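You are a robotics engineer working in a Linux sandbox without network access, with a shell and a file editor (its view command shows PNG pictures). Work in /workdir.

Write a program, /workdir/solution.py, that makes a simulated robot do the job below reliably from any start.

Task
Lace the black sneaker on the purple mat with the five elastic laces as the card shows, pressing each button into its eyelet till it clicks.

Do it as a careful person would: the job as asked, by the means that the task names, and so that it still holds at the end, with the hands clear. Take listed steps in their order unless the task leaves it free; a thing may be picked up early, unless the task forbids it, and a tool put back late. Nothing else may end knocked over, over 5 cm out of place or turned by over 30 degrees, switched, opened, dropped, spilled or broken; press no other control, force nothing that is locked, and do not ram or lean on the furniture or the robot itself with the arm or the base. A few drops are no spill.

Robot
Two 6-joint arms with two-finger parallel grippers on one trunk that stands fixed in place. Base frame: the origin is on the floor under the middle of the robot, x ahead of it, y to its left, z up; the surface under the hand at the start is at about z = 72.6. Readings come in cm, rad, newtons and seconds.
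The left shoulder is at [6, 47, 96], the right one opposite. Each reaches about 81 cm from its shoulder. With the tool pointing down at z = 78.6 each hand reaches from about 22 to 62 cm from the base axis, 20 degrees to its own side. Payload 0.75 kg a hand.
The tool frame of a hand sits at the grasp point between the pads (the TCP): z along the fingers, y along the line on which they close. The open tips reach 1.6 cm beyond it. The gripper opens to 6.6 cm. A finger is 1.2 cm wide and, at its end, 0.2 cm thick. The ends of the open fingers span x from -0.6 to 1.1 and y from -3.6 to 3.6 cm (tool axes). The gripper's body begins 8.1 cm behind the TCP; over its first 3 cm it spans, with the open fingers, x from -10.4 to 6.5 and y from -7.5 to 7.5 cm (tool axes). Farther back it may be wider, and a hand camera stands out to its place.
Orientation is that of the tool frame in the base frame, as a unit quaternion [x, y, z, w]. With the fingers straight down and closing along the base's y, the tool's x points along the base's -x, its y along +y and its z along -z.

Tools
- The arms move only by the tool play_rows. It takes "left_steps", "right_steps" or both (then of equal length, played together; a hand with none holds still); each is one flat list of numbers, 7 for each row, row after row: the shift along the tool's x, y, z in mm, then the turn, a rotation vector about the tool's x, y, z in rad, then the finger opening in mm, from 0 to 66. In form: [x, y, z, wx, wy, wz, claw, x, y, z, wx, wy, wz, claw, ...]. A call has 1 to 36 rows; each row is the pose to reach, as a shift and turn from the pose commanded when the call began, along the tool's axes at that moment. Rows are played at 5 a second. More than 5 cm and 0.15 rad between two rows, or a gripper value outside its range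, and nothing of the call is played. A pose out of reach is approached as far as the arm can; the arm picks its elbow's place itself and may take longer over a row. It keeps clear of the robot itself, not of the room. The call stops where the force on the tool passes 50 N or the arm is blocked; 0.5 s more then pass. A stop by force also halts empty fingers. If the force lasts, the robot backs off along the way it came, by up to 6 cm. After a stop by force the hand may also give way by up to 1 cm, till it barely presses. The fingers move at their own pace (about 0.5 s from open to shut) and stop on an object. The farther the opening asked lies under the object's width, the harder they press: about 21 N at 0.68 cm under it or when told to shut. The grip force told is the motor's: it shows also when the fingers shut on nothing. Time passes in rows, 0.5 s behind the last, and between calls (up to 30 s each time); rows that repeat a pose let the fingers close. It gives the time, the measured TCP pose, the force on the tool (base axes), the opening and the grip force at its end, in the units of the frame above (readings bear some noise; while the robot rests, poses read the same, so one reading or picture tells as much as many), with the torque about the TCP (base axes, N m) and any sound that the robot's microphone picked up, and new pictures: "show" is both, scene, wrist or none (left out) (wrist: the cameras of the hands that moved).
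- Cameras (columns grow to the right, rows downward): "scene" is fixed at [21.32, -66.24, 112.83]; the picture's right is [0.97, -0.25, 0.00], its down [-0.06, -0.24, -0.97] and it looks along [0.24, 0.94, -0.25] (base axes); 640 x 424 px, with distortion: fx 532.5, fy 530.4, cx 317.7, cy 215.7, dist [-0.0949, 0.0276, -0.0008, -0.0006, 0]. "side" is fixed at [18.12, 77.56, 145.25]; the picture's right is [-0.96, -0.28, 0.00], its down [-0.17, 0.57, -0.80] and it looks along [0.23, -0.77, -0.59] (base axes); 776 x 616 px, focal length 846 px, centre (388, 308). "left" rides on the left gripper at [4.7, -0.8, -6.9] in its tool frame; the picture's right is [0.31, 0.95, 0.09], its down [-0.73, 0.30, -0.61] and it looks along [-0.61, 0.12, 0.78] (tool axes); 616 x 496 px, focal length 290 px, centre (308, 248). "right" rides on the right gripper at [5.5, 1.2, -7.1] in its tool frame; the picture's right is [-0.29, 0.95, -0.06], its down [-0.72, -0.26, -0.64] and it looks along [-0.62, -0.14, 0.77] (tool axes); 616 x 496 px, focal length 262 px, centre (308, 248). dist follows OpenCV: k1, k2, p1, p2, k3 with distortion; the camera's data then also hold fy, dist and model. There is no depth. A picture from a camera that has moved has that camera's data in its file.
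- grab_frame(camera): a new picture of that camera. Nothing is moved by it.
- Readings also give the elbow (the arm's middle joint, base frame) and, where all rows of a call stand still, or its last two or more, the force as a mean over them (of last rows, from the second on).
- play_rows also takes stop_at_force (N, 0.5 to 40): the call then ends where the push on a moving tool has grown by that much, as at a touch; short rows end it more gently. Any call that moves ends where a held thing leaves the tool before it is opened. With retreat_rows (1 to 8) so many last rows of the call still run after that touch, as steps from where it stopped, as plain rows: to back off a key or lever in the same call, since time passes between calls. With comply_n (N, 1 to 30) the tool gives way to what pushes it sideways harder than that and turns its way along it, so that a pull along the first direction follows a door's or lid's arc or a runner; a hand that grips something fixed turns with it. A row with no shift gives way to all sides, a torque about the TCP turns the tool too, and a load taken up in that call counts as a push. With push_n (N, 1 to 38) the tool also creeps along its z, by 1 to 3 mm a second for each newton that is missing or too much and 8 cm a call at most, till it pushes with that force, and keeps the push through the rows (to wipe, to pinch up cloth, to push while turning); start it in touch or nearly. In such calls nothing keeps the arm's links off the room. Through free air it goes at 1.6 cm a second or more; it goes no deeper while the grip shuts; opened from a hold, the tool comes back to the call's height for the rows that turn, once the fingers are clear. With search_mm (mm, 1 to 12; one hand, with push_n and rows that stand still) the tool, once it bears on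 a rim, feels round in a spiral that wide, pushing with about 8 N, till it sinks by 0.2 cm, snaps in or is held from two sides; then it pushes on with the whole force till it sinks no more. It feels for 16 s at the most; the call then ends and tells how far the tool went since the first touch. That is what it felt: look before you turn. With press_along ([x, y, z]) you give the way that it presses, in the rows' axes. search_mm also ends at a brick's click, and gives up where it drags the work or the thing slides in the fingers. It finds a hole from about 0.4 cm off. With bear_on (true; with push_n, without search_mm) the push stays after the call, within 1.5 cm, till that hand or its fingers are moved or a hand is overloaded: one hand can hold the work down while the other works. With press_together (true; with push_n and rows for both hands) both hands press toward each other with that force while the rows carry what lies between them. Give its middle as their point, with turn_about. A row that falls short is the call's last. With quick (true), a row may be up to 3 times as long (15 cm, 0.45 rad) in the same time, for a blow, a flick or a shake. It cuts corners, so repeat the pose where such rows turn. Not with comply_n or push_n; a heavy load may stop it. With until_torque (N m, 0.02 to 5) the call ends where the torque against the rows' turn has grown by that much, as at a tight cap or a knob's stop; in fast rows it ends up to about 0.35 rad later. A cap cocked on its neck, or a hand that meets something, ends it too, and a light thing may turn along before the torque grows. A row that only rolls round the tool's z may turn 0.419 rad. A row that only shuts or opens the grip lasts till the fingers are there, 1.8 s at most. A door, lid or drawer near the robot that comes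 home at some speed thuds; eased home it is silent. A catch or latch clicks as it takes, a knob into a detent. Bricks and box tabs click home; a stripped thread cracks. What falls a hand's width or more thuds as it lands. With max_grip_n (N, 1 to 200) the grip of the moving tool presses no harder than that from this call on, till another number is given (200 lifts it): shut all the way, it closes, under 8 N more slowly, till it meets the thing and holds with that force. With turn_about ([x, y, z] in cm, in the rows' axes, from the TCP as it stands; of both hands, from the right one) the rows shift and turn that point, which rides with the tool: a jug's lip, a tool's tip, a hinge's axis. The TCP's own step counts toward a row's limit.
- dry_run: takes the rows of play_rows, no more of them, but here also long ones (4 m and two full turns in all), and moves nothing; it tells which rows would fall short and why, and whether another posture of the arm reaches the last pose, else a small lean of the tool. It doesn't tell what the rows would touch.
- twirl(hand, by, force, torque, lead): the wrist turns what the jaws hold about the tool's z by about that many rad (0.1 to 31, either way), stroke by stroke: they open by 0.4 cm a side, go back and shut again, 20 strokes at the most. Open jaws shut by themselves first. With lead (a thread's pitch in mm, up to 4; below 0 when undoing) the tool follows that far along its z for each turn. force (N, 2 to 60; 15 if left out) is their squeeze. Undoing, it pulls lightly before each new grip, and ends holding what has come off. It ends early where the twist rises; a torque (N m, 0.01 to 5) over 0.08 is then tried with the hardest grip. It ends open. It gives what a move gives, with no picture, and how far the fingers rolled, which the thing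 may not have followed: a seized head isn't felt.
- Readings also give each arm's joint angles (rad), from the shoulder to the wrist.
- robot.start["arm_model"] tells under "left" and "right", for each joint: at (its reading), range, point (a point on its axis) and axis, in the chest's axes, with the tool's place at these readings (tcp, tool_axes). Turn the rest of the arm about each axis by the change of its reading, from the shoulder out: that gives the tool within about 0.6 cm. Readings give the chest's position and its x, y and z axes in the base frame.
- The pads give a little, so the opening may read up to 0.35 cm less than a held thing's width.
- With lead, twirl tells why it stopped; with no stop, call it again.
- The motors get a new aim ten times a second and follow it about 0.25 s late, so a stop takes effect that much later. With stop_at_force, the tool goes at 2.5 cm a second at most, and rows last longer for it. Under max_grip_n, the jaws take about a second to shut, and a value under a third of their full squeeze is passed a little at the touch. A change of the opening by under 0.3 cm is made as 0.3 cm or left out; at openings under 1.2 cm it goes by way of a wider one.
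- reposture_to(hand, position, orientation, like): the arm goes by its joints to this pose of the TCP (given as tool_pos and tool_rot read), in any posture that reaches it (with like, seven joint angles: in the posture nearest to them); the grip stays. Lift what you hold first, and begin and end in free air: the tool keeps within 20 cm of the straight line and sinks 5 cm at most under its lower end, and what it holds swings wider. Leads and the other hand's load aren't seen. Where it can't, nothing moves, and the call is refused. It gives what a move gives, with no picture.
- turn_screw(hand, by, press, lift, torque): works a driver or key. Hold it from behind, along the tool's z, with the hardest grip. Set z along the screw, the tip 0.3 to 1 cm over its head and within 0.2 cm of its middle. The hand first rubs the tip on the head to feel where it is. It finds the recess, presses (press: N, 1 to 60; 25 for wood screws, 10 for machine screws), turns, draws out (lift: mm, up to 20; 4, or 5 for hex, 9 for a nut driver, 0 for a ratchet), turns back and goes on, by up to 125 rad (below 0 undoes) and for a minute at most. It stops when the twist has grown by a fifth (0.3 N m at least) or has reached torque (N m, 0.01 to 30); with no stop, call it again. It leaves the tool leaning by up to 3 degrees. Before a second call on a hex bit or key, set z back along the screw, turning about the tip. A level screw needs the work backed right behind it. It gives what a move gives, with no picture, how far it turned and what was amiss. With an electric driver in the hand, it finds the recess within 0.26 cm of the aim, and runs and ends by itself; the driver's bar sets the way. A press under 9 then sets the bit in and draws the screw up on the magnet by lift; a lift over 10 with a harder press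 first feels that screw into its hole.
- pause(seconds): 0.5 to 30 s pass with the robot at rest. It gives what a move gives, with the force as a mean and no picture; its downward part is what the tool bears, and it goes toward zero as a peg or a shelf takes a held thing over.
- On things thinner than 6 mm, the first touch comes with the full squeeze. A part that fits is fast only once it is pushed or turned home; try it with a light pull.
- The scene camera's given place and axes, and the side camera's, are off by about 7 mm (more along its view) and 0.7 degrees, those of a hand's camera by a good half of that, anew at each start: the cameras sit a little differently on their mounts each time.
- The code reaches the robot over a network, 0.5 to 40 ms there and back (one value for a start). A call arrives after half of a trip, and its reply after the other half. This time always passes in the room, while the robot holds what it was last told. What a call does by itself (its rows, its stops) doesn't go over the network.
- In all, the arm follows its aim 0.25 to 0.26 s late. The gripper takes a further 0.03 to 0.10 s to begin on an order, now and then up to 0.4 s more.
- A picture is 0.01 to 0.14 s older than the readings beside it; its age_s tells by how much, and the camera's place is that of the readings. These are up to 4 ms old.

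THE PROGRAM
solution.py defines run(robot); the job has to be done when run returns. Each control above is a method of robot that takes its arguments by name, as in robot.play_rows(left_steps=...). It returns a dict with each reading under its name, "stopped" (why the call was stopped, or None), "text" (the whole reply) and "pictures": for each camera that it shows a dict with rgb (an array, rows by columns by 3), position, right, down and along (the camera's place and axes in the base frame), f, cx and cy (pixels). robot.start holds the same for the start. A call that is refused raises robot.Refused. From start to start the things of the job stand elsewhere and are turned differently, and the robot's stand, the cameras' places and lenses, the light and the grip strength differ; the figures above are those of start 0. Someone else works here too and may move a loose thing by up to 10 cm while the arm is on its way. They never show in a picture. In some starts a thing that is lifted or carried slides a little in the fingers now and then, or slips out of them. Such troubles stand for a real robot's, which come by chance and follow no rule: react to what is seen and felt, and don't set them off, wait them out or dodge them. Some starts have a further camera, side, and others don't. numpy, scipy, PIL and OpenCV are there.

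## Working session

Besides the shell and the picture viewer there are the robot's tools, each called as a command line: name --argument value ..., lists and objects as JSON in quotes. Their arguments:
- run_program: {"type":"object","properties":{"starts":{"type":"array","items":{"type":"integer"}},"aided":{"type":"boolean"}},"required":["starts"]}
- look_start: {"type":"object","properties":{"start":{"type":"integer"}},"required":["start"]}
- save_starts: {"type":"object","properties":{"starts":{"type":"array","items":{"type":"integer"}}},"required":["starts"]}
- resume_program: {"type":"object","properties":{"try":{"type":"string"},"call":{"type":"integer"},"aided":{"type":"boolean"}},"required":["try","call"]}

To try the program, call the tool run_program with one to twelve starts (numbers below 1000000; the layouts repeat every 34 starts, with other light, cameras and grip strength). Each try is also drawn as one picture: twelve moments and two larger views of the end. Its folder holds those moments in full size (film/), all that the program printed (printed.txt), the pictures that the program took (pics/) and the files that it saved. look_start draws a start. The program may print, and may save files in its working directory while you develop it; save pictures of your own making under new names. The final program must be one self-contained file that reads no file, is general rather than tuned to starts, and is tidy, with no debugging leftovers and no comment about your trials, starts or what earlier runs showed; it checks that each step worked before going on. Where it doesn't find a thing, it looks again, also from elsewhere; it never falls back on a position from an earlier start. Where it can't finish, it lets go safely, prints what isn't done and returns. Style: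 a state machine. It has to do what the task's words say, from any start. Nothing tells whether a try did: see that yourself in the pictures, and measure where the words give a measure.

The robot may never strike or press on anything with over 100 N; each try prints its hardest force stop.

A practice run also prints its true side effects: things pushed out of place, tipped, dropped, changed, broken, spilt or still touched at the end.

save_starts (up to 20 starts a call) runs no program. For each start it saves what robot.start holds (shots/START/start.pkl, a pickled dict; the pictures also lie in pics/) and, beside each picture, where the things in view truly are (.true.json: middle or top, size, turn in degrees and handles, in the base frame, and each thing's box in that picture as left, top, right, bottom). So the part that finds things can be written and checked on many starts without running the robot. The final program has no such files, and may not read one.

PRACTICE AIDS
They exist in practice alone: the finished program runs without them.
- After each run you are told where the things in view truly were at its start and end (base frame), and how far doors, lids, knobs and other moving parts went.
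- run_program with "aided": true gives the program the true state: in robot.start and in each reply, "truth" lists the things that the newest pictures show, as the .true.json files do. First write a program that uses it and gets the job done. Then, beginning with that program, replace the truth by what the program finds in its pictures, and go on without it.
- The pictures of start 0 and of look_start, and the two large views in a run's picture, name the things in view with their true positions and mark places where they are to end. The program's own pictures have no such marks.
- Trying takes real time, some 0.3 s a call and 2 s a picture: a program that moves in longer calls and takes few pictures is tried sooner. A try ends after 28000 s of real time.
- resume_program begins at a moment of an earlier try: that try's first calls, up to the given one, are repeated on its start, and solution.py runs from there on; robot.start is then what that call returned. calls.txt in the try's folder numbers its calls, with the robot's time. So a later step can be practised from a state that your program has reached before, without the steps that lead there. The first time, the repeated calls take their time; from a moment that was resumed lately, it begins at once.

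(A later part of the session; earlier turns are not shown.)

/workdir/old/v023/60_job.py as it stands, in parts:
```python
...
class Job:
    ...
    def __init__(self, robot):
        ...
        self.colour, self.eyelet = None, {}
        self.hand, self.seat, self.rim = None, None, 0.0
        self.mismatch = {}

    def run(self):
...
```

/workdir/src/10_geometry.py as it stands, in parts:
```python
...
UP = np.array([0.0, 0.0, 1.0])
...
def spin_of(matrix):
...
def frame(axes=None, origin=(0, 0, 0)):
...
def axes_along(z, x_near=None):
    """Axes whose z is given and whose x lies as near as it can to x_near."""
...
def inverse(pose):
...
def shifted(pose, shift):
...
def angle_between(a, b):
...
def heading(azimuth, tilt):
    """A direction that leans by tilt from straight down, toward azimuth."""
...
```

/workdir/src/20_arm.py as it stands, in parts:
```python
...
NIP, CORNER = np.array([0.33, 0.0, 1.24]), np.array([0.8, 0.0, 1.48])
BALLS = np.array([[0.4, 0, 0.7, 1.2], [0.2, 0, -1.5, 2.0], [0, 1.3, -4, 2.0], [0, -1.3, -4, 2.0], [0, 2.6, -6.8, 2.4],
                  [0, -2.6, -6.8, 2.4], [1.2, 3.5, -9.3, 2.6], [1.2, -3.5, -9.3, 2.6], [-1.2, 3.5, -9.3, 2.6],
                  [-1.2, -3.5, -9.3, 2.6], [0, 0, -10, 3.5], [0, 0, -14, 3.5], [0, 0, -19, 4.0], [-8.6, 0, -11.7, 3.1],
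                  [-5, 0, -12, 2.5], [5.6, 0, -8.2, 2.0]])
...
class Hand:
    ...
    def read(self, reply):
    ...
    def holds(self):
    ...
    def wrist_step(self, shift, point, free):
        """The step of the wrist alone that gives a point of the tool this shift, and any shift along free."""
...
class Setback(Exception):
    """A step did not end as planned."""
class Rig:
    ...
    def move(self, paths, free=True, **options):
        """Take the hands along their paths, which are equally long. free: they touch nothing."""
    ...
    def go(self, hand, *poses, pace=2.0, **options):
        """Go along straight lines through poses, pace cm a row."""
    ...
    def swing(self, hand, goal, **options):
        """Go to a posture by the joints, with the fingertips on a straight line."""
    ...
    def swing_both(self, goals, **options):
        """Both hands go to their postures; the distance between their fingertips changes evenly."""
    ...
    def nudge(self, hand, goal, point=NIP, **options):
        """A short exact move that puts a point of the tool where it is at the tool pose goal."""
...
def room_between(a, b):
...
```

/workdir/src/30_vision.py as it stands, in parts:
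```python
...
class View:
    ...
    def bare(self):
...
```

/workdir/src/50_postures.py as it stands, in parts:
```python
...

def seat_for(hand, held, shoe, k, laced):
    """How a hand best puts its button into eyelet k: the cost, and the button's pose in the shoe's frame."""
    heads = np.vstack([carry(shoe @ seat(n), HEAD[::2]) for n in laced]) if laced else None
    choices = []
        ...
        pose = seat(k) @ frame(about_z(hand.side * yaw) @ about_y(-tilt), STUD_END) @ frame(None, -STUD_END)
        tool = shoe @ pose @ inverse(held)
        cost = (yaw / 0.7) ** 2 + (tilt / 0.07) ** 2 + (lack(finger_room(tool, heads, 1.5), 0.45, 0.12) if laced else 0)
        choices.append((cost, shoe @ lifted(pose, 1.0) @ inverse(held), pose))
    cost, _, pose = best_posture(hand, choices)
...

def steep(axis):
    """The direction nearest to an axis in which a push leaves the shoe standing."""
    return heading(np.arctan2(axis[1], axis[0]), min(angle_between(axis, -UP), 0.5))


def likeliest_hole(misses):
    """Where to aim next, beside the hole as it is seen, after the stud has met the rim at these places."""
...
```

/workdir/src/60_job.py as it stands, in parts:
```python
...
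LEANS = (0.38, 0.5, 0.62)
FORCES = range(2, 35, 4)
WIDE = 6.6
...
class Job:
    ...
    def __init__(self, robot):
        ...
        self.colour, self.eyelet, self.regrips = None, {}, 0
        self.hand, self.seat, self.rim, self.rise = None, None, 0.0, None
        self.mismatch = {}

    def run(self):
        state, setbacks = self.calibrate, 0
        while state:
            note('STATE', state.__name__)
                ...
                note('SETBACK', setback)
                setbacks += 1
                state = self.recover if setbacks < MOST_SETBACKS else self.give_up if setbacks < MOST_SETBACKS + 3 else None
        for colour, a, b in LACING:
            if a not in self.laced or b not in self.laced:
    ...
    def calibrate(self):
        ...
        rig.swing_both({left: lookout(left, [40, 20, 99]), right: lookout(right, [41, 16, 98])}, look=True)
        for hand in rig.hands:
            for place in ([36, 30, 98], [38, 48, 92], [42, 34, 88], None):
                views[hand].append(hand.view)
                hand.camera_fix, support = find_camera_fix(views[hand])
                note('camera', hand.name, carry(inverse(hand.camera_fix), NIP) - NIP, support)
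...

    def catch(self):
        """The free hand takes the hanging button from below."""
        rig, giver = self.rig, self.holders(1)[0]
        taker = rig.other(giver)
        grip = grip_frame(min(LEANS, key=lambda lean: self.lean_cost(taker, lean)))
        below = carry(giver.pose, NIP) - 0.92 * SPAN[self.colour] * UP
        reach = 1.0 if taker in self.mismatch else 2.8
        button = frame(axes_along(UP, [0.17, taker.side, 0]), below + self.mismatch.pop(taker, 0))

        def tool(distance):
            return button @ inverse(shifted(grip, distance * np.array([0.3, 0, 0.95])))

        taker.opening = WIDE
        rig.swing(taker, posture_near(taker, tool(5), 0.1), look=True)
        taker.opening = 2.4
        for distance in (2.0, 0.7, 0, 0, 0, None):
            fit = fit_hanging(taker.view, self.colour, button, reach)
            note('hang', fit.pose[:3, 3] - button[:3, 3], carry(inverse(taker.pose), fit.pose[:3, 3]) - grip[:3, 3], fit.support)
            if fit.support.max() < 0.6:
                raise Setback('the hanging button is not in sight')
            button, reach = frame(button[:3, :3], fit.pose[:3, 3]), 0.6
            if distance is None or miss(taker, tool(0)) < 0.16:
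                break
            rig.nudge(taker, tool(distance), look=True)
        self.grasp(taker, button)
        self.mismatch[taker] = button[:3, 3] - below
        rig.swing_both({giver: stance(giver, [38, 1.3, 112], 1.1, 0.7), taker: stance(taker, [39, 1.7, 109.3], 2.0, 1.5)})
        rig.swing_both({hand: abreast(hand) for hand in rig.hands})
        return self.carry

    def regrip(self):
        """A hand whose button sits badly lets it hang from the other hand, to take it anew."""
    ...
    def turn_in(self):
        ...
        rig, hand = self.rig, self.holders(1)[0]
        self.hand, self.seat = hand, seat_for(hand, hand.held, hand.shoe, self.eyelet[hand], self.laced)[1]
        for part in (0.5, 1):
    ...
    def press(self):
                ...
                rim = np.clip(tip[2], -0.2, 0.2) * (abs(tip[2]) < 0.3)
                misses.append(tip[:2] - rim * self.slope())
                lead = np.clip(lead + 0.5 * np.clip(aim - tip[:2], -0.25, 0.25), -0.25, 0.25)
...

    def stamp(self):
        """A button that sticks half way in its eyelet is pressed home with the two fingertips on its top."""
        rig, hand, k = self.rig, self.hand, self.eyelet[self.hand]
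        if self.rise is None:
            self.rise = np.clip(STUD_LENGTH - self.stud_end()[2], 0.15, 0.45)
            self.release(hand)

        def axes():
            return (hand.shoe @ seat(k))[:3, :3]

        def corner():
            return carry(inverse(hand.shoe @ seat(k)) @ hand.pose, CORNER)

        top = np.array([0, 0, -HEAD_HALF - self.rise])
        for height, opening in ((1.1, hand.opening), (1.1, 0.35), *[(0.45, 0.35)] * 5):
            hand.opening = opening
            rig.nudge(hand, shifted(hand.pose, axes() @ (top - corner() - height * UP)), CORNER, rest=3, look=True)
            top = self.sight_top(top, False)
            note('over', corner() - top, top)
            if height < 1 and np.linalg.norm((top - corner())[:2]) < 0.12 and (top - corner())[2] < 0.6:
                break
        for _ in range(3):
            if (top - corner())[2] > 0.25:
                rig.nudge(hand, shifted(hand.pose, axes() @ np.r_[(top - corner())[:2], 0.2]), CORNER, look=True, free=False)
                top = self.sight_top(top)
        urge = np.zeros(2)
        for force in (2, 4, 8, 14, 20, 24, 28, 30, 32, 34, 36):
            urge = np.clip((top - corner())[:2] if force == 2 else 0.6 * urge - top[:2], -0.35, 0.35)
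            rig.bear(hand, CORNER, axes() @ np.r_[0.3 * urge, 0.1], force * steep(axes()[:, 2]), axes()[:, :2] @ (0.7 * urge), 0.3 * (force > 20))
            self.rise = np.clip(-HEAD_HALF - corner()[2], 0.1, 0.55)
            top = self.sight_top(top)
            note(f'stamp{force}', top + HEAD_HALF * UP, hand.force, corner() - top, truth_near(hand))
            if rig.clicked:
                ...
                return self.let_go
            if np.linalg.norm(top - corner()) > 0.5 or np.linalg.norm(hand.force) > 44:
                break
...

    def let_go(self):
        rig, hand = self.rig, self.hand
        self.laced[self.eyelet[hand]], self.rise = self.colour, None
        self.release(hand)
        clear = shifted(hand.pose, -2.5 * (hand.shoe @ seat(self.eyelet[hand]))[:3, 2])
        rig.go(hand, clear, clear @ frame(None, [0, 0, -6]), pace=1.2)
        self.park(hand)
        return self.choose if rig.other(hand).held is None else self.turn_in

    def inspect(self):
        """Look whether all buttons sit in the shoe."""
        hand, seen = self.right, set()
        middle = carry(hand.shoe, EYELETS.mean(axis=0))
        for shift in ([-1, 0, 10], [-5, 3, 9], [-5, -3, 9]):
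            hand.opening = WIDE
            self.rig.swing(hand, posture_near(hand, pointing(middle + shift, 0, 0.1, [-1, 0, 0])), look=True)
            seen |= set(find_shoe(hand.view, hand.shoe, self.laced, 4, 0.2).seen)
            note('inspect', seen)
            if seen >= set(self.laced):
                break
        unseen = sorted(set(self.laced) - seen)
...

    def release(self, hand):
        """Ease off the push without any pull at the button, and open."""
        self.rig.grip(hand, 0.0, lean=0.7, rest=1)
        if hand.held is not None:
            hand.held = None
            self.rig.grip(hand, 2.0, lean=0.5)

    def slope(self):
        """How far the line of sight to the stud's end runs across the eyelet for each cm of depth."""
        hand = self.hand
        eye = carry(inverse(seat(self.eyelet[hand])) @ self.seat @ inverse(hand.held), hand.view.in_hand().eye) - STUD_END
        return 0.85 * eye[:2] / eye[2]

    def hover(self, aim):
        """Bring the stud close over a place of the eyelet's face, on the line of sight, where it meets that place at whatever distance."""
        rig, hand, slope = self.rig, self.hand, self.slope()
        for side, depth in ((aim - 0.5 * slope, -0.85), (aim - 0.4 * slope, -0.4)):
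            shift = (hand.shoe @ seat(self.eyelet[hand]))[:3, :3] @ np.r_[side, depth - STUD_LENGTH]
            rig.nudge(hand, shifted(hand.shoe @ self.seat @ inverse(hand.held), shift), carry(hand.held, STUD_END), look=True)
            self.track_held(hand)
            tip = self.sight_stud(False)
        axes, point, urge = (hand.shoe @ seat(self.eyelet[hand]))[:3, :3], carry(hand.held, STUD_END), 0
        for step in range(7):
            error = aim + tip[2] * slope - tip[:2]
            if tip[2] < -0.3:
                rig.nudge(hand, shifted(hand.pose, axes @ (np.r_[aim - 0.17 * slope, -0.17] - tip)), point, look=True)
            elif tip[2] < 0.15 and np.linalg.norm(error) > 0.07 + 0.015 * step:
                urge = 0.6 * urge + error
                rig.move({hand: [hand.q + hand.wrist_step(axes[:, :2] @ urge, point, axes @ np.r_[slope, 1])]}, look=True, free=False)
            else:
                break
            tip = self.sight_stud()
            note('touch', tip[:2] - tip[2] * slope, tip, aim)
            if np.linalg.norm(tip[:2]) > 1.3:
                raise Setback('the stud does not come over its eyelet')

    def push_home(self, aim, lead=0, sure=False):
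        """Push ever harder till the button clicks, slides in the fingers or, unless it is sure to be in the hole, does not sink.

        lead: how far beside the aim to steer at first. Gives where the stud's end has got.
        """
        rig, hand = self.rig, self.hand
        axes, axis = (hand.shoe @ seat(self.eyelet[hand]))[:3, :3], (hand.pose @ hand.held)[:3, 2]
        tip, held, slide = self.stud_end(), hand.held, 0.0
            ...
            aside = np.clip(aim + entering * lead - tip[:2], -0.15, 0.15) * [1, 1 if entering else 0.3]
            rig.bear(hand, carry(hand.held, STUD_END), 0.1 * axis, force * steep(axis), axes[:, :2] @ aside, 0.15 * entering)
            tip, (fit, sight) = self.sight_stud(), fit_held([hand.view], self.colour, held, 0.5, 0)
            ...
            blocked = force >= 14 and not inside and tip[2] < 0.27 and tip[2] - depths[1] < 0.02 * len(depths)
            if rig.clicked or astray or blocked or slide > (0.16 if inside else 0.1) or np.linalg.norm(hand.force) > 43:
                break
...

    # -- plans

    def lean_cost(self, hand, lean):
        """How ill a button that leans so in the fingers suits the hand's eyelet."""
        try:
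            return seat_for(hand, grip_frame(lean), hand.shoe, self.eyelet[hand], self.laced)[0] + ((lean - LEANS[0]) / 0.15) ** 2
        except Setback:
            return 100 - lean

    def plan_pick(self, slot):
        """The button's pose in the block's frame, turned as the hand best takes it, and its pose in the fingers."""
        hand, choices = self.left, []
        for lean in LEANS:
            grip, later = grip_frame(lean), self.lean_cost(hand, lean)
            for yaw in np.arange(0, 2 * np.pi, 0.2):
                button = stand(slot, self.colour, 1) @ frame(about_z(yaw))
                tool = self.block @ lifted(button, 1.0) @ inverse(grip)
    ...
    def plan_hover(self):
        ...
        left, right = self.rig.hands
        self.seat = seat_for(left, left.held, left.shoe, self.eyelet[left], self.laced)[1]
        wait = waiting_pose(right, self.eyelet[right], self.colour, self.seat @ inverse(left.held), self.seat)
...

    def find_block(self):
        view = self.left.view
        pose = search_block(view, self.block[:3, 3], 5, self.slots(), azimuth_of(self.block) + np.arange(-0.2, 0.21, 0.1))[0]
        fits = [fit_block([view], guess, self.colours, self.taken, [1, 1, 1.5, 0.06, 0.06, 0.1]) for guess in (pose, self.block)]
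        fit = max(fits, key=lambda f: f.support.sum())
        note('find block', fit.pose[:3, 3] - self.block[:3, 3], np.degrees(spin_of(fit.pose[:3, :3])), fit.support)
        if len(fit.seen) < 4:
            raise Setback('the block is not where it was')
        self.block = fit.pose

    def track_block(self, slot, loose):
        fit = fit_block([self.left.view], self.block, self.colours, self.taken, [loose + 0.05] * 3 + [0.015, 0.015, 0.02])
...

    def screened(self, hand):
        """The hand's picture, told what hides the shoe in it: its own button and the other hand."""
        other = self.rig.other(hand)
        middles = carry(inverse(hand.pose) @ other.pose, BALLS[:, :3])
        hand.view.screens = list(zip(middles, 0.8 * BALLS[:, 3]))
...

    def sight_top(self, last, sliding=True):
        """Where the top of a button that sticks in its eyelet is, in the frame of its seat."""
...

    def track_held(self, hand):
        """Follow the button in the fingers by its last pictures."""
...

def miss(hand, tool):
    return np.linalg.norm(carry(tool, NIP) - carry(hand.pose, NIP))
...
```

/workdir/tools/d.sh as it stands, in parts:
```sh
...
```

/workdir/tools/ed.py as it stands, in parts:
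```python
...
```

View /workdir/view/a.png

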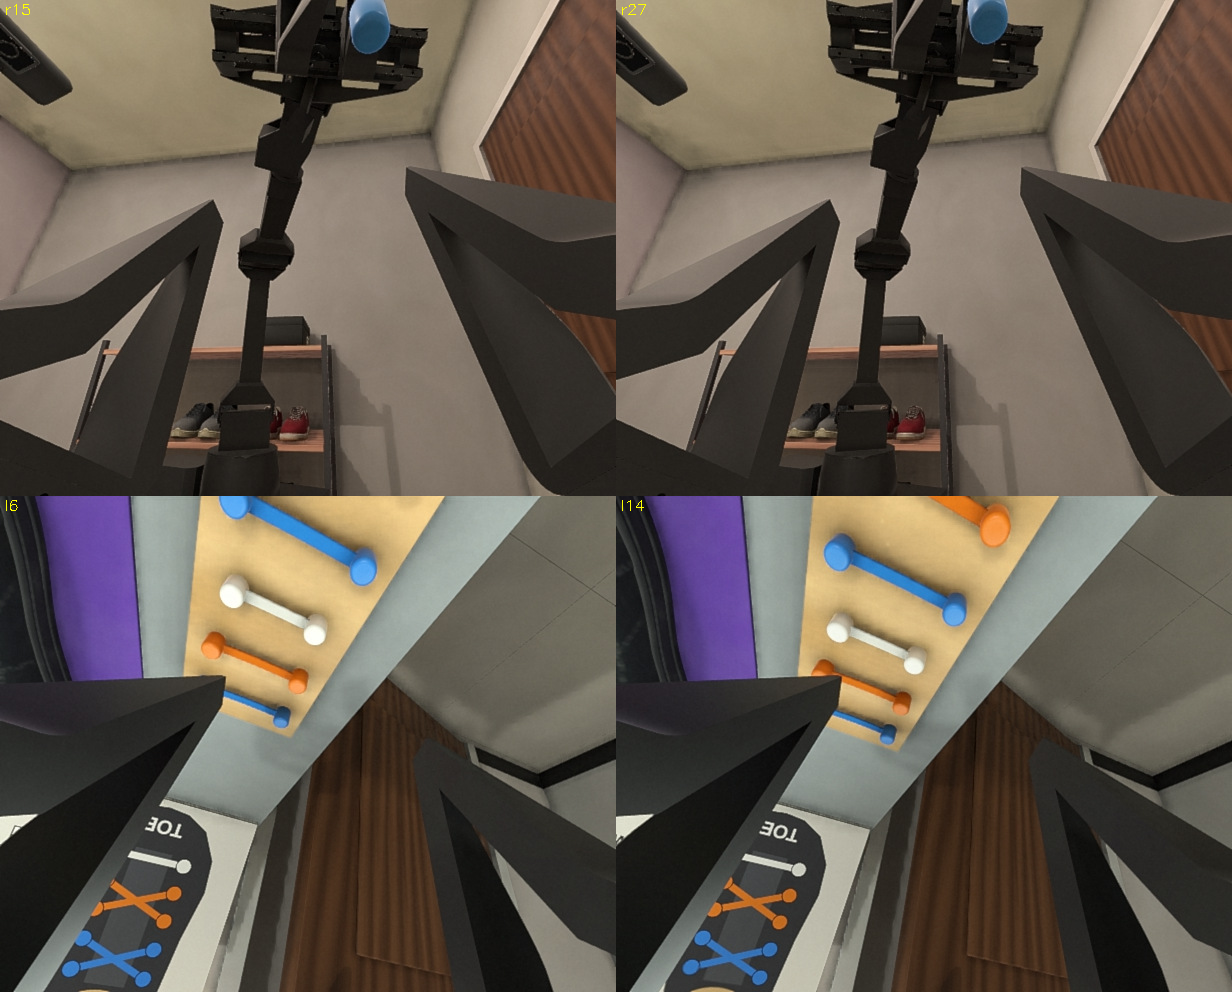

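```bash
cd /workdir && mkdir -p old/v029 && cp src/* old/v029/ && cat > /tmp/e.py <<'E'
exec(open('/workdir/tools/ed.py').read())
sub(P,
("def seat_for(hand, held, shoe, k, laced):\n    \"\"\"How a hand best puts its button into eyelet k: the cost, and the button's pose in the shoe's frame.\"\"\"",
 "def seat_for(hand, held, k, laced, partner=None):\n    \"\"\"How a hand best puts its button into eyelet k, clear of the partner's tool: the cost, and the button's pose in the shoe's frame.\"\"\""),
("    heads = np.vstack([carry(shoe @ seat(n), HEAD[::2]) for n in laced]) if laced else None","    heads = np.vstack([carry(seat(n), HEAD[::2]) for n in laced]) if laced else None"),
("        tool = shoe @ pose @ inverse(held)\n","        tool = pose @ inverse(held)\n"),
("        choices.append((cost, shoe @ lifted(pose, 1.0) @ inverse(held), pose))",
 "        cost += 0 if partner is None else lack(room_between(tool, partner), 2.6, 0.5)\n        choices.append((cost, hand.shoe @ lifted(pose, 1.0) @ inverse(held), pose))"),
("""def steep(axis):
    \"\"\"The direction nearest to an axis in which a push leaves the shoe standing.\"\"\"
    return heading(np.arctan2(axis[1], axis[0]), min(angle_between(axis, -UP), 0.5))


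""",""))
sub(J,
("FORCES = range(2, 35, 4)","FORCES = range(2, 43, 4)\nMOST_FORCE = 41\nSKID = 0.5"),
("        self.mismatch = {}\n","        self.helper, self.mismatch, self.setbacks = None, {}, 0\n"),
("        state, setbacks = self.calibrate, 0\n","        state = self.calibrate\n"),
("""                setbacks += 1
                state = self.recover if setbacks < MOST_SETBACKS else self.give_up if setbacks < MOST_SETBACKS + 3 else None
""","""                self.setbacks += 1
                state = self.recover if self.setbacks < MOST_SETBACKS else self.give_up if self.setbacks < MOST_SETBACKS + 3 else None
"""),
("seat_for(hand, hand.held, hand.shoe, self.eyelet[hand], self.laced)[1]","seat_for(hand, hand.held, self.eyelet[hand], self.laced, self.helper and at_shoe(self.helper))[1]"),
("seat_for(hand, grip_frame(lean), hand.shoe, self.eyelet[hand], self.laced)","seat_for(hand, grip_frame(lean), self.eyelet[hand], self.laced)"),
("seat_for(left, left.held, left.shoe, self.eyelet[left], self.laced)","seat_for(left, left.held, self.eyelet[left], self.laced)"),
("force * steep(axes()[:, 2])","force * self.way_of_push(axes()[:, 2])"),
("force * steep(axis), axes[:, :2] @ aside, 0.15 * entering)","force * self.way_of_push(axis), axes[:, :2] @ aside, 0.15 * entering)"),
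("np.linalg.norm(hand.force) > 43","np.linalg.norm(hand.force) > MOST_FORCE"),
("np.linalg.norm(hand.force) > 44","np.linalg.norm(hand.force) > MOST_FORCE"),
("        middles = carry(inverse(hand.pose) @ other.pose, BALLS[:, :3])","        middles = carry(inverse(at_shoe(hand)) @ at_shoe(other), BALLS[:, :3])"),
("def miss(hand, tool):","def at_shoe(hand):\n    \"\"\"The hand's tool pose in the shoe's frame.\"\"\"\n    return inverse(hand.shoe) @ hand.pose\n\n\ndef miss(hand, tool):"),
("    # -- plans\n\n","""    # -- plans

    def way_of_push(self, axis):
        \"\"\"Along the axis where the shoe is held; else as near to it as leaves the shoe standing.\"\"\"
        return axis if self.helper else heading(np.arctan2(axis[1], axis[0]), min(angle_between(axis, -UP), SKID))

    def wants_help(self, hand):
        \"\"\"Whether a push along the hand's eyelet would shove the shoe away, and the other hand has room to stay and hold it.\"\"\"
        k = self.eyelet[hand]
        if hand.held is None or angle_between(EYELET_AXES[k], UP) < SKID:
            return False
        alone, beside = [seat_for(hand, hand.held, k, self.laced, partner)[0] for partner in (None, at_shoe(self.rig.other(hand)))]
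        note('help', alone, beside)
        return beside < alone + 1.5

"""))
span(J,"    def let_go(self):","    def inspect(self):",'''    def let_go(self):
        """Leave the button that has clicked, unless the shoe has to be held by it."""
        hand, other = self.hand, self.rig.other(self.hand)
        self.laced[self.eyelet[hand]], self.rise = self.colour, None
        if hand.held is not None and self.wants_help(other):
            return self.steady
        self.leave(hand)
        if self.helper:
            self.leave(self.helper)
        return self.choose if other.held is None else self.turn_in

    def steady(self):
        """The hand holds the shoe down by the button that it has put in."""
        hand = self.helper = self.hand
        axis, hand.held = (hand.shoe @ seat(self.eyelet[hand]))[:3, 2], None
        self.rig.bear(hand, NIP, 0.02 * axis, 8 * axis)
        note('steady', hand.force)
        return self.turn_in

''')
span(J,"    def release(self, hand):","    def slope(self):",'''    def release(self, hand):
        """Ease off the push without any pull at the button, and open."""
        self.rig.grip(hand, 0.0, lean=0.7, rest=1)
        hand.held = None
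        if hand.holds():
            self.rig.grip(hand, 2.0, lean=0.5)

    def leave(self, hand):
        """Let go of a button in the shoe and get clear."""
        self.helper = None if hand is self.helper else self.helper
        self.release(hand)
        clear = shifted(hand.pose, -2.5 * (hand.shoe @ seat(self.eyelet[hand]))[:3, 2])
        self.rig.go(hand, clear, clear @ frame(None, [0, 0, -6]), pace=1.2)
        self.park(hand)

''')
sub(J,("""        for hand in rig.hands:
            if hand.held is None or not hand.holds():
                hand.held = None
""","""        if self.helper and not (rig.other(self.helper).holds() and self.eyelet[rig.other(self.helper)] not in self.laced):
            self.leave(self.helper)
        for hand in rig.hands:
            if hand is not self.helper and (hand.held is None or not hand.holds() or self.eyelet[hand] in self.laced):
                hand.held = None
"""))
E
python3 /tmp/e.py; grep -n "STATE" runs/029_start103/debug.txt | sed -n 12,30p; cat > tools/x4.py <<'E'
MOST_SETBACKS = 4
Job.choose = lambda self: None
E
```

```text
74:[42 t=96.0] STATE press
100:[54 t=111.9] STATE let_go
101:[58 t=121.4] STATE choose
102:[58 t=121.4] STATE pick
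113:[65 t=134.7] STATE offer
114:[67 t=140.0] STATE catch
123:[76 t=163.1] STATE carry
137:[79 t=171.7] STATE press
169:[94 t=190.7] STATE let_go
170:[98 t=199.9] STATE turn_in
175:[100 t=208.1] STATE press
209:[116 t=227.4] STATE stamp
266:[138 t=260.8] STATE recover
267:[138 t=260.8] STATE stamp
297:[148 t=274.6] STATE recover
298:[148 t=274.6] STATE stamp
328:[158 t=288.5] STATE recover
329:[158 t=288.5] STATE stamp
348:[164 t=296.5] STATE recover
```

```bash
cd /workdir && cat > /tmp/e.py <<'E'
exec(open('/workdir/tools/ed.py').read())
sub(J,("""        self.rig.grip(hand, 0.0, lean=0.7, rest=1)
        hand.held = None
        if hand.holds():
""","""        self.rig.grip(hand, hand.opening, lean=0.7, rest=1)
        hand.held = None
        if hand.opening == 0:
"""))
E
python3 /tmp/e.py; tools/mk.sh tools/x4.py && python3 tools/resume.py 029_start103 94
```

```text
(94, 'let_go')
```

resume_program --try "029_start103" --call 94 --aided true

```text
start 103: the program ran to its end; ended at 234 s after 24 calls; force stops 0; side effects: none; picture: runs/030_start103/film.png
truly, at the start (base frame, cm): white elastic lace middle [51.6, 9.8, 74.2]; white lace button middle [51.9, 11.9, 74.0], turned -99.0 degrees; white lace button middle [51.3, 7.8, 74.0], turned -99.0 degrees; orange elastic lace middle [44.7, 10.9, 74.2]; orange lace button middle [45.0, 13.4, 74.0], turned -99.0 degrees; orange lace button middle [44.3, 8.4, 74.0], turned -99.0 degrees; orange elastic lace middle [55.0, 9.3, 74.2]; orange lace button middle [55.4, 11.8, 74.0], turned -99.0 degrees; orange lace button middle [54.7, 6.8, 74.0], turned -99.0 degrees; blue elastic lace middle [58.5, 8.8, 74.2]; blue lace button middle [58.9, 11.5, 74.0], turned -99.0 degrees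; blue lace button middle [58.1, 6.1, 74.0], turned -99.0 degrees; blue elastic lace middle [48.1, 10.4, 74.2]; blue lace button middle [48.5, 13.0, 74.0], turned -99.0 degrees; blue lace button middle [47.7, 7.7, 74.0], turned -99.0 degrees; lasted sneaker middle [41.0, -5.9, 77.5], turned 174.0 degrees
truly, at the end (base frame, cm): white elastic lace middle [51.3, 10.0, 74.2]; white lace button middle [51.6, 12.1, 74.0], turned -98.0 degrees; white lace button middle [51.0, 7.9, 74.0], turned -98.0 degrees; orange elastic lace middle [44.4, 10.9, 74.2]; orange lace button middle [44.7, 13.5, 74.0], turned -98.0 degrees; orange lace button middle [44.0, 8.4, 74.0], turned -98.0 degrees; orange elastic lace middle [54.8, 9.5, 74.2]; orange lace button middle [55.1, 12.0, 74.0], turned -98.0 degrees; orange lace button middle [54.4, 7.0, 74.0], turned -98.0 degrees; blue elastic lace middle [42.0, -6.4, 81.7]; blue lace button middle [41.4, -3.7, 81.3], turned -53.0 degrees; blue lace button middle [42.8, -8.9, 81.6], turned 60.0 degrees; blue elastic lace middle [42.2, -6.2, 81.6]; blue lace button middle [43.4, -3.8, 81.7], turned -42.0 degrees; blue lace button middle [40.9, -8.6, 81.2], turned -16.0 degrees; yellow duster middle [32.4, -30.6, 72.2], its own corners [[44.2, -44.6, 72.2], [46.4, -18.9, 72.2], [20.6, -16.7, 72.2], [18.5, -42.3, 72.2]], 99% lying open
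Not done: the orange lace from left eyelet 3 to right eyelet 2, counted from the toe.
Not done: the orange lace from left eyelet 2 to right eyelet 3, counted from the toe.
Not done: the white lace from left eyelet 1 to right eyelet 1, counted from the toe.
```

```bash
cd /workdir && tools/d.sh 030_start103 0 30; python3 tools/tr.py 030_start103 0 30 button 0.1 | tail -12
```

```text
[2] STATE let_go
[2] help 1.295 1.295
[2] STATE steady
[3] steady [-10.4 19.9 11.5]
[3] STATE turn_in
[4] follow right [-.97 .14 -.38 -.04 .03 .02] [7, 8, 9] [3] .962 1.407
[5] follow right [-.29 .38 .13 -.03 .03 .] [7, 8, 9] [] 1.166 2.661
[5] STATE press
[8] touch [-.06 .04] [.1 -.03 -.22] [. .]
[9] push2 [-.06 -.05 -.02] [-5.2 -5.9 6.6] .275 .543
[10] push6 [-.05 -.13 .1] [-7.8 -8.9 8.9] .228 .514
[11] push10 [-.04 -.11 .13] [-8.5 -9.7 12.8] .252 .509
[12] push14 [-.01 -.04 .23] [-9.7 -13.2 16.2] .275 .501
[13] push18 [-.01 -.04 .26] [-8.3 -15.1 17.1] .275 .487
[14] push22 [-.01 -.06 .33] [-12.2 -16.7 18.8] .252 .504
[15] push26 [.01 -.06 .38] [-10.7 -17. 20.8] .205 .519
[16] push30 [-.04 -.03 .57] [-6.8 -10.4 20.1] .275 .475
[16] CLICK 9 0
[16] STATE let_go
[24] STATE <lambda>
3 [41.3 -3.6 81.3]/26/-53.0  
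4 [42.4 -9.1 84.0]/52/42.0 [43.3 -3.7 81.7]/32/-42.0  
5 [42.4 -10.5 83.4]/44/64.0  
6 [42.0 -10.0 82.6]/40/62.0  
7 [41.3 -3.7 81.3]/26/-53.0 [42.3 -9.6 82.2]/40/62.0  
8 [42.5 -9.4 82.3]/40/62.0  
9 [42.7 -9.3 82.1]/40/62.0 [43.4 -3.7 81.7]/32/-42.0  
11 [42.7 -9.2 82.0]/40/61.0  
14 [42.7 -9.1 81.8]/41/61.0  
15 [41.4 -3.7 81.3]/26/-53.0  
16 [42.8 -8.9 81.6]/41/60.0 snap 
20 [40.9 -8.6 81.2]/31/-16.0  
```

```bash
cd /workdir && cat > /tmp/e.py <<'E'
exec(open('/workdir/tools/ed.py').read())
span(J,"    def catch(self):","    def regrip(self):",'''    def catch(self):
        """The free hand takes the hanging button from below; the first time it looks from afar, as the arms' readings disagree."""
        rig, giver = self.rig, self.holders(1)[0]
        taker = rig.other(giver)
        grip = grip_frame(min(LEANS, key=lambda lean: self.lean_cost(taker, lean)))
        below = carry(giver.pose, NIP) - 0.92 * SPAN[self.colour] * UP
        afar = [] if taker in self.mismatch else [([-1.5, 2.5 * np.sin(2 * self.setbacks), 7.5], 5.5)]
        button = frame(axes_along(UP, [0.17, taker.side, 0]), below + self.mismatch.pop(taker, 0))

        def tool(away):
            return button @ inverse(shifted(grip, away))

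        taker.opening = WIDE
        for away, reach in [*afar, ([1.0, 0, 4.8], 1.5)]:
            rig.swing(taker, posture_near(taker, tool(away), 0.1), look=True)
            button = self.sight_hanging(taker, button, reach)
        taker.opening = 2.4
        for distance in (2.0, 0.7, 0, 0, 0):
            rig.nudge(taker, tool(distance * np.array([0.3, 0, 0.95])), look=True)
            button = self.sight_hanging(taker, button, 0.6)
            if miss(taker, tool(0)) < 0.16:
                break
        self.grasp(taker, button)
        self.mismatch[taker] = button[:3, 3] - below
        rig.swing_both({giver: stance(giver, [38, 1.3, 112], 1.1, 0.7), taker: stance(taker, [39, 1.7, 109.3], 2.0, 1.5)})
        rig.swing_both({hand: abreast(hand) for hand in rig.hands})
        return self.carry

''')
sub(J,("    def screened(self, hand):",'''    def sight_hanging(self, hand, button, reach):
        fit = fit_hanging(hand.view, self.colour, button, reach)
        note('hang', fit.pose[:3, 3] - button[:3, 3], carry(inverse(hand.pose), fit.pose[:3, 3]), fit.support)
        if fit.support.max() < 0.6:
            raise Setback('the hanging button is not in sight')
        return frame(button[:3, :3], fit.pose[:3, 3])

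    def screened(self, hand):'''))
span(J,"    def find_block(self):","    def track_block(",'''    def find_block(self):
        view, azimuths = self.left.view, azimuth_of(self.block) + np.arange(-0.2, 0.21, 0.1)
        guesses = [search_block(view, self.block[:3, 3] + height * UP, 6, self.slots(), azimuths)[0] for height in (-1.2, 0, 1.2)]
        fits = [fit_block([view], guess, self.colours, self.taken, [1, 1, 1.5, 0.06, 0.06, 0.1]) for guess in (*guesses, self.block)]
        fit = max(fits, key=lambda f: f.support.sum())
        note('find block', fit.pose[:3, 3] - self.block[:3, 3], np.degrees(spin_of(fit.pose[:3, :3])), fit.support)
        if len(fit.seen) < 4:
            raise Setback('the block is not where it was')
        self.block = fit.pose

''')
E
python3 /tmp/e.py; cat > /tmp/t.py <<'E'
exec(open('/workdir/tools/show.py').read())
for d in sorted(glob.glob('/workdir/runs/029_*')):
  run=d.split('/')[-1]; log=load(run); out=[]
  for l in open(d+'/debug.txt'):
    if 'find block' not in l: continue
    i=int(l[1:].split()[0]); job,hands=snap(run,i-1); view=view_at(log,i,'left',hands['left']['camera_fix']).view
    B=job['block']; slots=[[None if k in job['taken'] else c] for k,c in enumerate(job['colours'])]
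    G=[search_block(view,B[:3,3]+h*UP,6,slots,azimuth_of(B)+np.arange(-0.2,0.21,0.1))[0] for h in(-1.2,0,1.2)]+[B]
    F=[fit_block([view],g,job['colours'],job['taken'],[1,1,1.5,.06,.06,.1]) for g in G]
    b=max(F,key=lambda f:f.support.sum())
    out.append('/'.join('%.1f%s'%(f.support.sum(),'*'*int(np.linalg.norm(f.pose[:3,3]-b.pose[:3,3])>0.8)) for f in F))
  print(run[4:],*out)
E
time python3 /tmp/t.py
```

```text
start103 7.9/7.9/7.9/7.9 6.8/6.8/6.8/6.8
start107 7.8/7.8/7.8/7.8 7.0/6.9/7.0/7.0 7.7/7.7/7.7/7.7 8.8/8.8/8.9/8.9 9.3/9.3/1.7*/9.3
start114 7.7/7.7/7.7/7.7 5.9/5.9/5.9/5.9 7.5/7.5/7.5/7.5 7.9/8.0/8.0/7.9 9.1/9.1/1.5*/9.1
start85 2.8/1.5*/0.9*/0.8* 2.6*/6.6/6.6/1.1* 6.3/6.4/6.4/6.4 7.4/7.4/7.4/7.4 6.7/9.0/9.0/9.0 6.1/9.1/9.1/9.1
start86 8.0/8.1/8.1/8.1 4.9/4.9/4.9/4.9 8.8/8.8/8.8/8.8 5.2/9.0/9.0/9.0 9.1/9.1/9.1/9.1
start87 8.2/8.2/8.3/8.2 7.6/7.6/7.6/7.6 8.2/8.2/8.3/8.2 8.9/8.9/8.9/8.9 1.6/1.9*/1.8*/9.0
start88 8.2/8.2/8.2/1.2* 8.0/7.9/7.9/7.9 8.8/8.8/8.8/8.8 9.1/9.1/9.1/9.1 9.3/9.3/9.3/9.3
start89 8.3/8.3/8.3/8.3 7.8/7.8/7.8/7.8 8.3/8.4/8.4/8.4 8.8/6.8/9.0/8.9 6.4/9.0/9.0/9.0
start90 8.3/8.3/8.3/8.3 6.2/6.2/6.1/6.1 8.8/8.8/8.8/8.8 8.2/8.2/8.2/8.1 9.1/9.1/9.1/9.1
start91 7.7/7.8/7.8/1.0* 6.5/6.5/6.5/6.5 8.5/8.5/8.5/8.4 8.0/8.0/7.9/8.0 5.8/9.0/9.1/9.0
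start92 8.1/8.2/8.1/8.1 7.1/7.1/7.1/7.2 8.8/8.8/8.8/8.8 9.1/9.1/9.1/9.1 4.5*/9.3/9.3/9.3
start93 7.9/7.8/7.8/7.8 6.6/6.6/6.6/6.6 8.4/8.4/8.5/8.4 8.9/8.9/8.9/8.9 9.2/9.2/9.2/9.2
real	0m25.711s
user	0m25.587s
sys	0m0.264s
```

```bash
cd /workdir && cat > /tmp/t.py <<'E'
exec(open('/workdir/tools/show.py').read())
run='029_start85'; log=load(run)
good=snap(run,23)[0]['block']; print(good[:3,3],azimuth_of(good))
for i in (6,14):
    job,hands=snap(run,i-1); view=view_at(log,i,'left',hands['left']['camera_fix']).view
    B=job['block']; slots=[[None if k in job['taken'] else c] for k,c in enumerate(job['colours'])]
    print('B',B[:3,3],azimuth_of(B),view.eye)
    for h in (-1.2,0,1.2,2.4):
        g,s,_=search_block(view,B[:3,3]+h*UP,6,slots,azimuth_of(B)+np.arange(-0.3,0.31,0.1))
        f=fit_block([view],g,job['colours'],job['taken'],[1,1,1.5,.06,.06,.1])
        print(h,g[:3,3],round(azimuth_of(g),2),round(s,2),f.pose[:3,3],f.support.sum())
    f=fit_block([view],good,job['colours'],job['taken'],[1,1,1.5,.06,.06,.1]); print(f.pose[:3,3],spin_of(f.pose[:3,:3]),f.support)
E
python3 /tmp/t.py
```

```text
[34.106 15.281 76.366] 0.07654640128139724
B [36.313 18.43  75.61 ] 0.09362156166016153 [26.143 16.116 89.67 ]
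-1.2 [36.832 17.552 74.41 ] -0.01 0.42 [35.389 16.536 75.439] 2.8076415701415702
0 [35.617 18.504 75.61 ] -0.11 0.54 [35.359 17.873 75.643] 1.468564028072655
1.2 [34.573 18.616 76.81 ] -0.11 0.54 [34.26  18.59  77.378] 0.8805712982867566
2.4 [33.334 17.924 78.01 ] -0.01 0.42 [34.734 16.286 76.451] 5.696762276624978
[34.734 16.286 76.45 ] [-0.011 -0.051  0.057] [0.    0.    0.81  0.739 0.743 0.868 0.867 0.939 0.731 0.   ]
B [36.345 18.413 75.53 ] 0.09235375520908772 [24.055 16.035 89.499]
-1.2 [37.213 17.531 74.33 ] -0.01 0.39 [36.016 16.531 74.861] 2.5571101159810836
0 [35.619 16.764 75.53 ] 0.09 0.59 [34.648 16.085 76.526] 6.633503566216658
1.2 [34.412 17.378 76.73 ] -0.01 0.63 [34.648 16.085 76.526] 6.633503566216658
2.4 [33.363 17.561 77.93 ] -0.01 0.51 [34.647 16.085 76.527] 6.612226970471977
[34.648 16.085 76.526] [-0.02  -0.047  0.052] [0.83  0.    0.789 0.791 0.75  0.714 0.926 1.    0.833 0.   ]
```

```bash
cd /workdir && cat > /tmp/e.py <<'E'
exec(open('/workdir/tools/ed.py').read())
sub(J,("""        view, azimuths = self.left.view, azimuth_of(self.block) + np.arange(-0.2, 0.21, 0.1)
        guesses = [search_block(view, self.block[:3, 3] + height * UP, 6, self.slots(), azimuths)[0] for height in (-1.2, 0, 1.2)]
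""","""        view = self.left.view
        guesses = [search_block(view, self.block[:3, 3] + height * UP, 6, self.slots(), [azimuth_of(self.block) + turn])[0]
                   for height in (-1.2, 0, 1.2) for turn in np.linspace(-0.16, 0.16, 5)]
"""))
E
python3 /tmp/e.py; cat > /tmp/t.py <<'E'
exec(open('/workdir/tools/show.py').read())
for run in ('029_start85','029_start87','029_start91'):
  d='/workdir/runs/'+run; log=load(run); out=[]
  for l in open(d+'/debug.txt'):
    if 'find block' not in l: continue
    i=int(l[1:].split()[0]); job,hands=snap(run,i-1); view=view_at(log,i,'left',hands['left']['camera_fix']).view
    B=job['block']; slots=[[None if k in job['taken'] else c] for k,c in enumerate(job['colours'])]
    G=[search_block(view,B[:3,3]+h*UP,6,slots,[azimuth_of(B)+a])[0] for h in(-1.2,0,1.2) for a in np.linspace(-.16,.16,5)]+[B]
    F=[fit_block([view],g,job['colours'],job['taken'],[1,1,1.5,.06,.06,.1]) for g in G]
    b=max(F,key=lambda f:f.support.sum())
    out.append('%.1f x%d'%(b.support.sum(),sum(np.linalg.norm(f.pose[:3,3]-b.pose[:3,3])<0.3 for f in F)))
  print(run[4:],*out)
E
time python3 /tmp/t.py
```

```text
start85 5.7 x10 6.7 x12 6.5 x16 7.4 x15 9.1 x16 9.1 x12
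start87 8.3 x16 7.7 x14 8.4 x16 8.9 x15 9.0 x12
start91 7.8 x15 6.6 x16 8.5 x16 8.0 x16 9.1 x16
real	0m23.557s
user	0m23.494s
sys	0m0.264s
```

```bash
cd /workdir && cat > /tmp/e.py <<'E'
exec(open('/workdir/tools/ed.py').read())
span(J,"    def stamp(self):","    def let_go(self):",'''    def stamp(self):
        """A button that sticks half way in its eyelet is pressed home with the two fingertips on its top."""
        rig, hand = self.rig, self.hand
        if self.rise is None:
            self.rise = np.clip(STUD_LENGTH - self.stud_end()[2], 0.15, 0.45)
            self.release(hand)
        self.top = np.array([0, 0, -HEAD_HALF - self.rise])
        gap = self.at_seat(CORNER) - self.top
        for height, opening in ((1.1, hand.opening), (1.1, 0.35), (0.45, 0.35)):
            hand.opening = opening
            rig.nudge(hand, shifted(hand.pose, -self.axes() @ (gap + height * UP)), CORNER, rest=3, look=True)
            gap = self.sight_top(False)
            note('over', gap, self.top)
        gap, urge = self.close_in(CORNER, gap, self.sight_top, 0.5 * self.slope(CORNER)), np.zeros(2)
        for force in (2, 4, 8, 14, 20, 24, 28, 30, 32, 34, 36):
            urge = np.clip(-gap[:2] if force == 2 else 0.6 * urge - self.top[:2], -0.35, 0.35)
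            axes = self.axes()
            rig.bear(hand, CORNER, axes @ np.r_[0.3 * urge, 0.1], force * self.way_of_push(axes[:, 2]), axes[:, :2] @ (0.7 * urge), 0.25 * (force > 20))
            self.rise = np.clip(-HEAD_HALF - self.at_seat(CORNER)[2], 0.1, 0.55)
            if rig.clicked:
                note(f'stamp{force}', self.top + HEAD_HALF * UP, hand.force)
                note('CLICK', self.eyelet[hand], 'stamp')
                return self.let_go
            gap = self.sight_top()
            note(f'stamp{force}', self.top + HEAD_HALF * UP, hand.force, gap)
            toppling = force > 4 and np.linalg.norm(self.top[:2]) > 0.42
            if toppling or np.linalg.norm(gap) > 0.45 or np.linalg.norm(hand.force) > MOST_FORCE - 2:
                break
        self.release(hand)
        raise Setback('the button does not click')

''')
span(J,"    def slope(self):","    def push_home(",'''    def hover(self, aim):
        """Bring the stud close over a place of the eyelet's face, on the line of sight, where it meets that place at whatever distance."""
        rig, hand = self.rig, self.hand
        slope, goal = self.slope(carry(hand.held, STUD_END)), np.r_[aim, 0]
        for side, depth in ((aim - 0.5 * slope, -0.85), (aim - 0.4 * slope, -0.4)):
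            shift = self.axes() @ np.r_[side, depth - STUD_LENGTH]
            rig.nudge(hand, shifted(hand.shoe @ self.seat @ inverse(hand.held), shift), carry(hand.held, STUD_END), look=True)
            self.track_held(hand)
            tip = self.sight_stud(False)
        self.close_in(carry(hand.held, STUD_END), tip - goal, lambda: self.sight_stud() - goal, slope)

    def close_in(self, point, gap, sight, slope):
        """Bring a point of the tool just over its goal, at last by the wrist alone; sight() tells anew where it is from there."""
        rig, hand, axes, urge = self.rig, self.hand, self.axes(), 0
        for step in range(7):
            error = gap[2] * slope - gap[:2]
            if gap[2] < -0.3:
                rig.nudge(hand, shifted(hand.pose, -axes @ (gap + 0.17 * np.r_[slope, 1])), point, look=True)
            elif gap[2] < 0.15 and np.linalg.norm(error) > 0.07 + 0.015 * step:
                urge = 0.6 * urge + error
                rig.move({hand: [hand.q + hand.wrist_step(axes[:, :2] @ urge, point, axes @ np.r_[slope, 1])]}, look=True, free=False)
            else:
                break
            gap = sight()
            note('touch', gap[:2] - gap[2] * slope, gap)
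            if np.linalg.norm(gap[:2]) > 1.3:
                raise Setback('the hand does not come over the eyelet')
        return gap

''')
span(J,"    def sight_top(self","    def track_held(",'''    def sight_top(self, sliding=True):
        """Find the top of a button that sticks in its eyelet; gives where the fingertips are from there."""
        hand, k = self.hand, self.eyelet[self.hand]
        self.track_shoe(sliding)
        button, sight = fit_standing(hand.view.bare(), self.colour, hand.shoe @ lifted(seat(k), self.rise))
        note('  standing', sight)
        if sight > 0.4:
            self.top = carry(inverse(hand.shoe @ seat(k)) @ button, [0, 0, -HEAD_HALF])
        gap = self.at_seat(CORNER) - self.top
        if gap[2] < -0.8 and (sight < 0.4 or np.linalg.norm(self.top[:2]) > 0.7):
            self.rise = None
            raise Setback('the button has come out of its eyelet')
        return gap

    def axes(self):
        """The axes of the seat at which the pressing hand works."""
        return (self.hand.shoe @ seat(self.eyelet[self.hand]))[:3, :3]

    def at_seat(self, point):
        """Where a point of the pressing tool is in the frame of its seat."""
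        return carry(inverse(seat(self.eyelet[self.hand])) @ at_shoe(self.hand), point)

    def slope(self, point):
        """How far the line of sight to a point of the pressing tool runs across the eyelet for each cm of depth."""
        eye = self.at_seat(self.hand.view.in_hand().eye) - self.at_seat(point)
        return 0.85 * eye[:2] / eye[2]

    def stud_end(self):
        """Where the stud's end is: beside the middle of its eyelet, and how deep under the rim."""
        point = carry(self.hand.held, STUD_END)
        return self.at_seat(point) - [0, 0, HEAD_HALF] - self.rim * np.r_[self.slope(point), 1]

''')
sub(J,("rim * self.slope())","rim * self.slope(carry(hand.held, STUD_END)))"),
("        axes, axis = (hand.shoe @ seat(self.eyelet[hand]))[:3, :3], (hand.pose","        axes, axis = self.axes(), (hand.pose"),
("        axis, hand.held = (hand.shoe @ seat(self.eyelet[hand]))[:3, 2], None","        axis, hand.held = self.axes()[:, 2], None"),
("        self.hand, self.seat, self.rim, self.rise = None, None, 0.0, None\n","        self.hand, self.seat, self.rim = None, None, 0.0\n        self.rise, self.top = None, None\n"),
("        for shift in ([-1, 0, 10], [-5, 3, 9], [-5, -3, 9]):","        for shift in ([-1, 0, 10], [-3, -6, 8], [-3, 6, 8], [-6, 0, 9]):"))
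E
python3 /tmp/e.py; grep -h -A1 "standing" runs/026_*/debug.txt runs/029_*/debug.txt | grep -B1 "over" | grep standing | awk '{print $NF}' | sort -n | head -50 | tr '\n' ' '; grep -h inspect runs/029_*/debug.txt | grep -v STATE | cut -d']' -f2 | head -20; python3 tools/v.py 029_start85 0 1 2 r$(grep "] inspect" runs/029_start85/debug.txt | head -1 | tr -d '[' | cut -d' ' -f1) r$(grep "] inspect" runs/029_start85/debug.txt | tail -1 | tr -d '[' | cut -d' ' -f1)
```

```text
0.093 0.114 0.116 0.119 0.167 0.209 0.214 0.22 0.256 0.256 0.326 0.343 0.4 0.423 0.441 0.636 0.649 0.712 0.739 0.743 0.76 0.764 0.778 0.778 0.783 0.783 0.8 0.8 0.8 0.8 0.811 0.811 0.812 0.812 0.816 0.818 0.821 0.824 0.829 0.833 0.843 0.848 0.849 0.849 0.85 0.855 0.855 0.857 0.863 0.864  inspect {1, 2, 3, 4, 5, 6, 7, 9}
 inspect {0, 1, 2, 3, 4, 5, 6, 7, 9}
 inspect {0, 1, 2, 3, 4, 5, 6, 7, 9}
 inspect {0, 1, 3, 4, 5, 6, 7, 9}
 inspect {0, 1, 2, 3, 4, 5, 6, 7, 9}
 inspect {0, 1, 2, 3, 4, 5, 6, 7, 9}
 inspect {0, 1, 2, 3, 4, 5, 6, 7, 8, 9}
 inspect {1, 2, 4, 5, 6, 7, 9}
 inspect {0, 1, 2, 3, 4, 5, 6, 7, 8, 9}
 inspect {1, 2, 3, 4, 6, 7, 8, 9}
 inspect {0, 1, 2, 3, 4, 6, 7, 8, 9}
 inspect {0, 1, 2, 3, 4, 5, 6, 7, 8, 9}
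 inspect {0, 1, 2, 3, 4, 5, 6, 7, 9}
 inspect {0, 1, 2, 3, 4, 5, 6, 7, 8, 9}
 inspect {0, 1, 2, 3, 4, 5, 6, 7, 8, 9}
 inspect {1, 2, 3, 4, 6, 7, 9}
 inspect {0, 1, 2, 3, 4, 5, 6, 7, 9}
 inspect {0, 1, 2, 3, 4, 5, 6, 7, 9}
 inspect {0, 1, 2, 3, 4, 5, 6, 7, 8, 9}
 inspect {0, 1, 2, 3, 4, 6, 7, 9}
```

View /workdir/view/a.png

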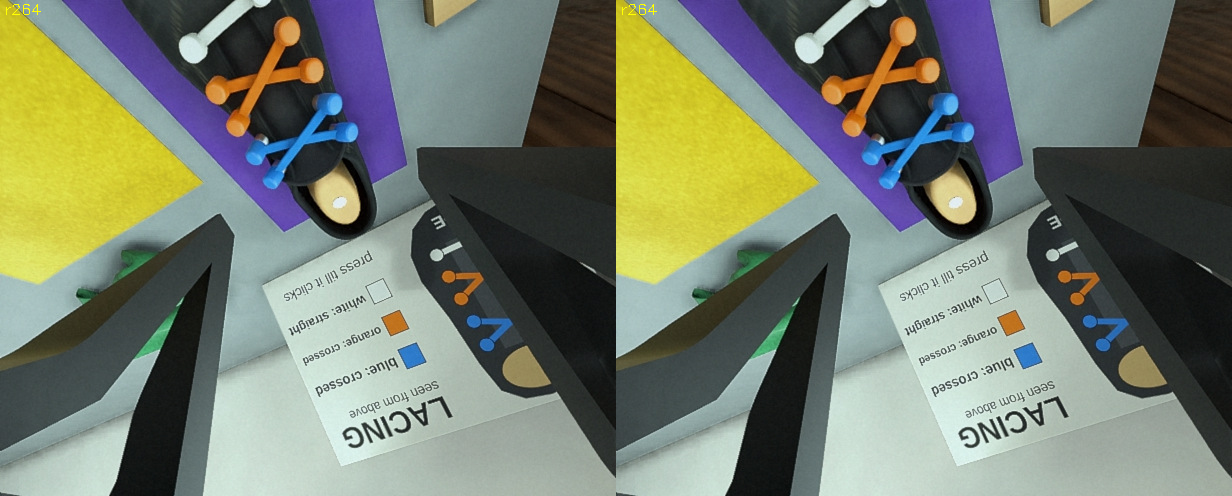

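```bash
cd /workdir && sed -i 's/for shift in (\[-1, 0, 10\], \[-3, -6, 8\], \[-3, 6, 8\], \[-6, 0, 9\]):/for shift in ([-3, 0, 10], [-3, -6, 8], [-3, 6, 8], [0, -3, 9]):/' src/60_job.py && tools/mk.sh tools/x0.py && timeout 200 python3 tools/mock.py 2 2>&1 | tail -8 | cut -c1-200
```

```text
All ten buttons have clicked and are seen in their eyelets.
2 calls 206 t 436 sat [4, 8, 3, 9, 2, 6, 1, 7, 0, 5] room 2.5 2.2 stretch 1.40 cpu 36
```

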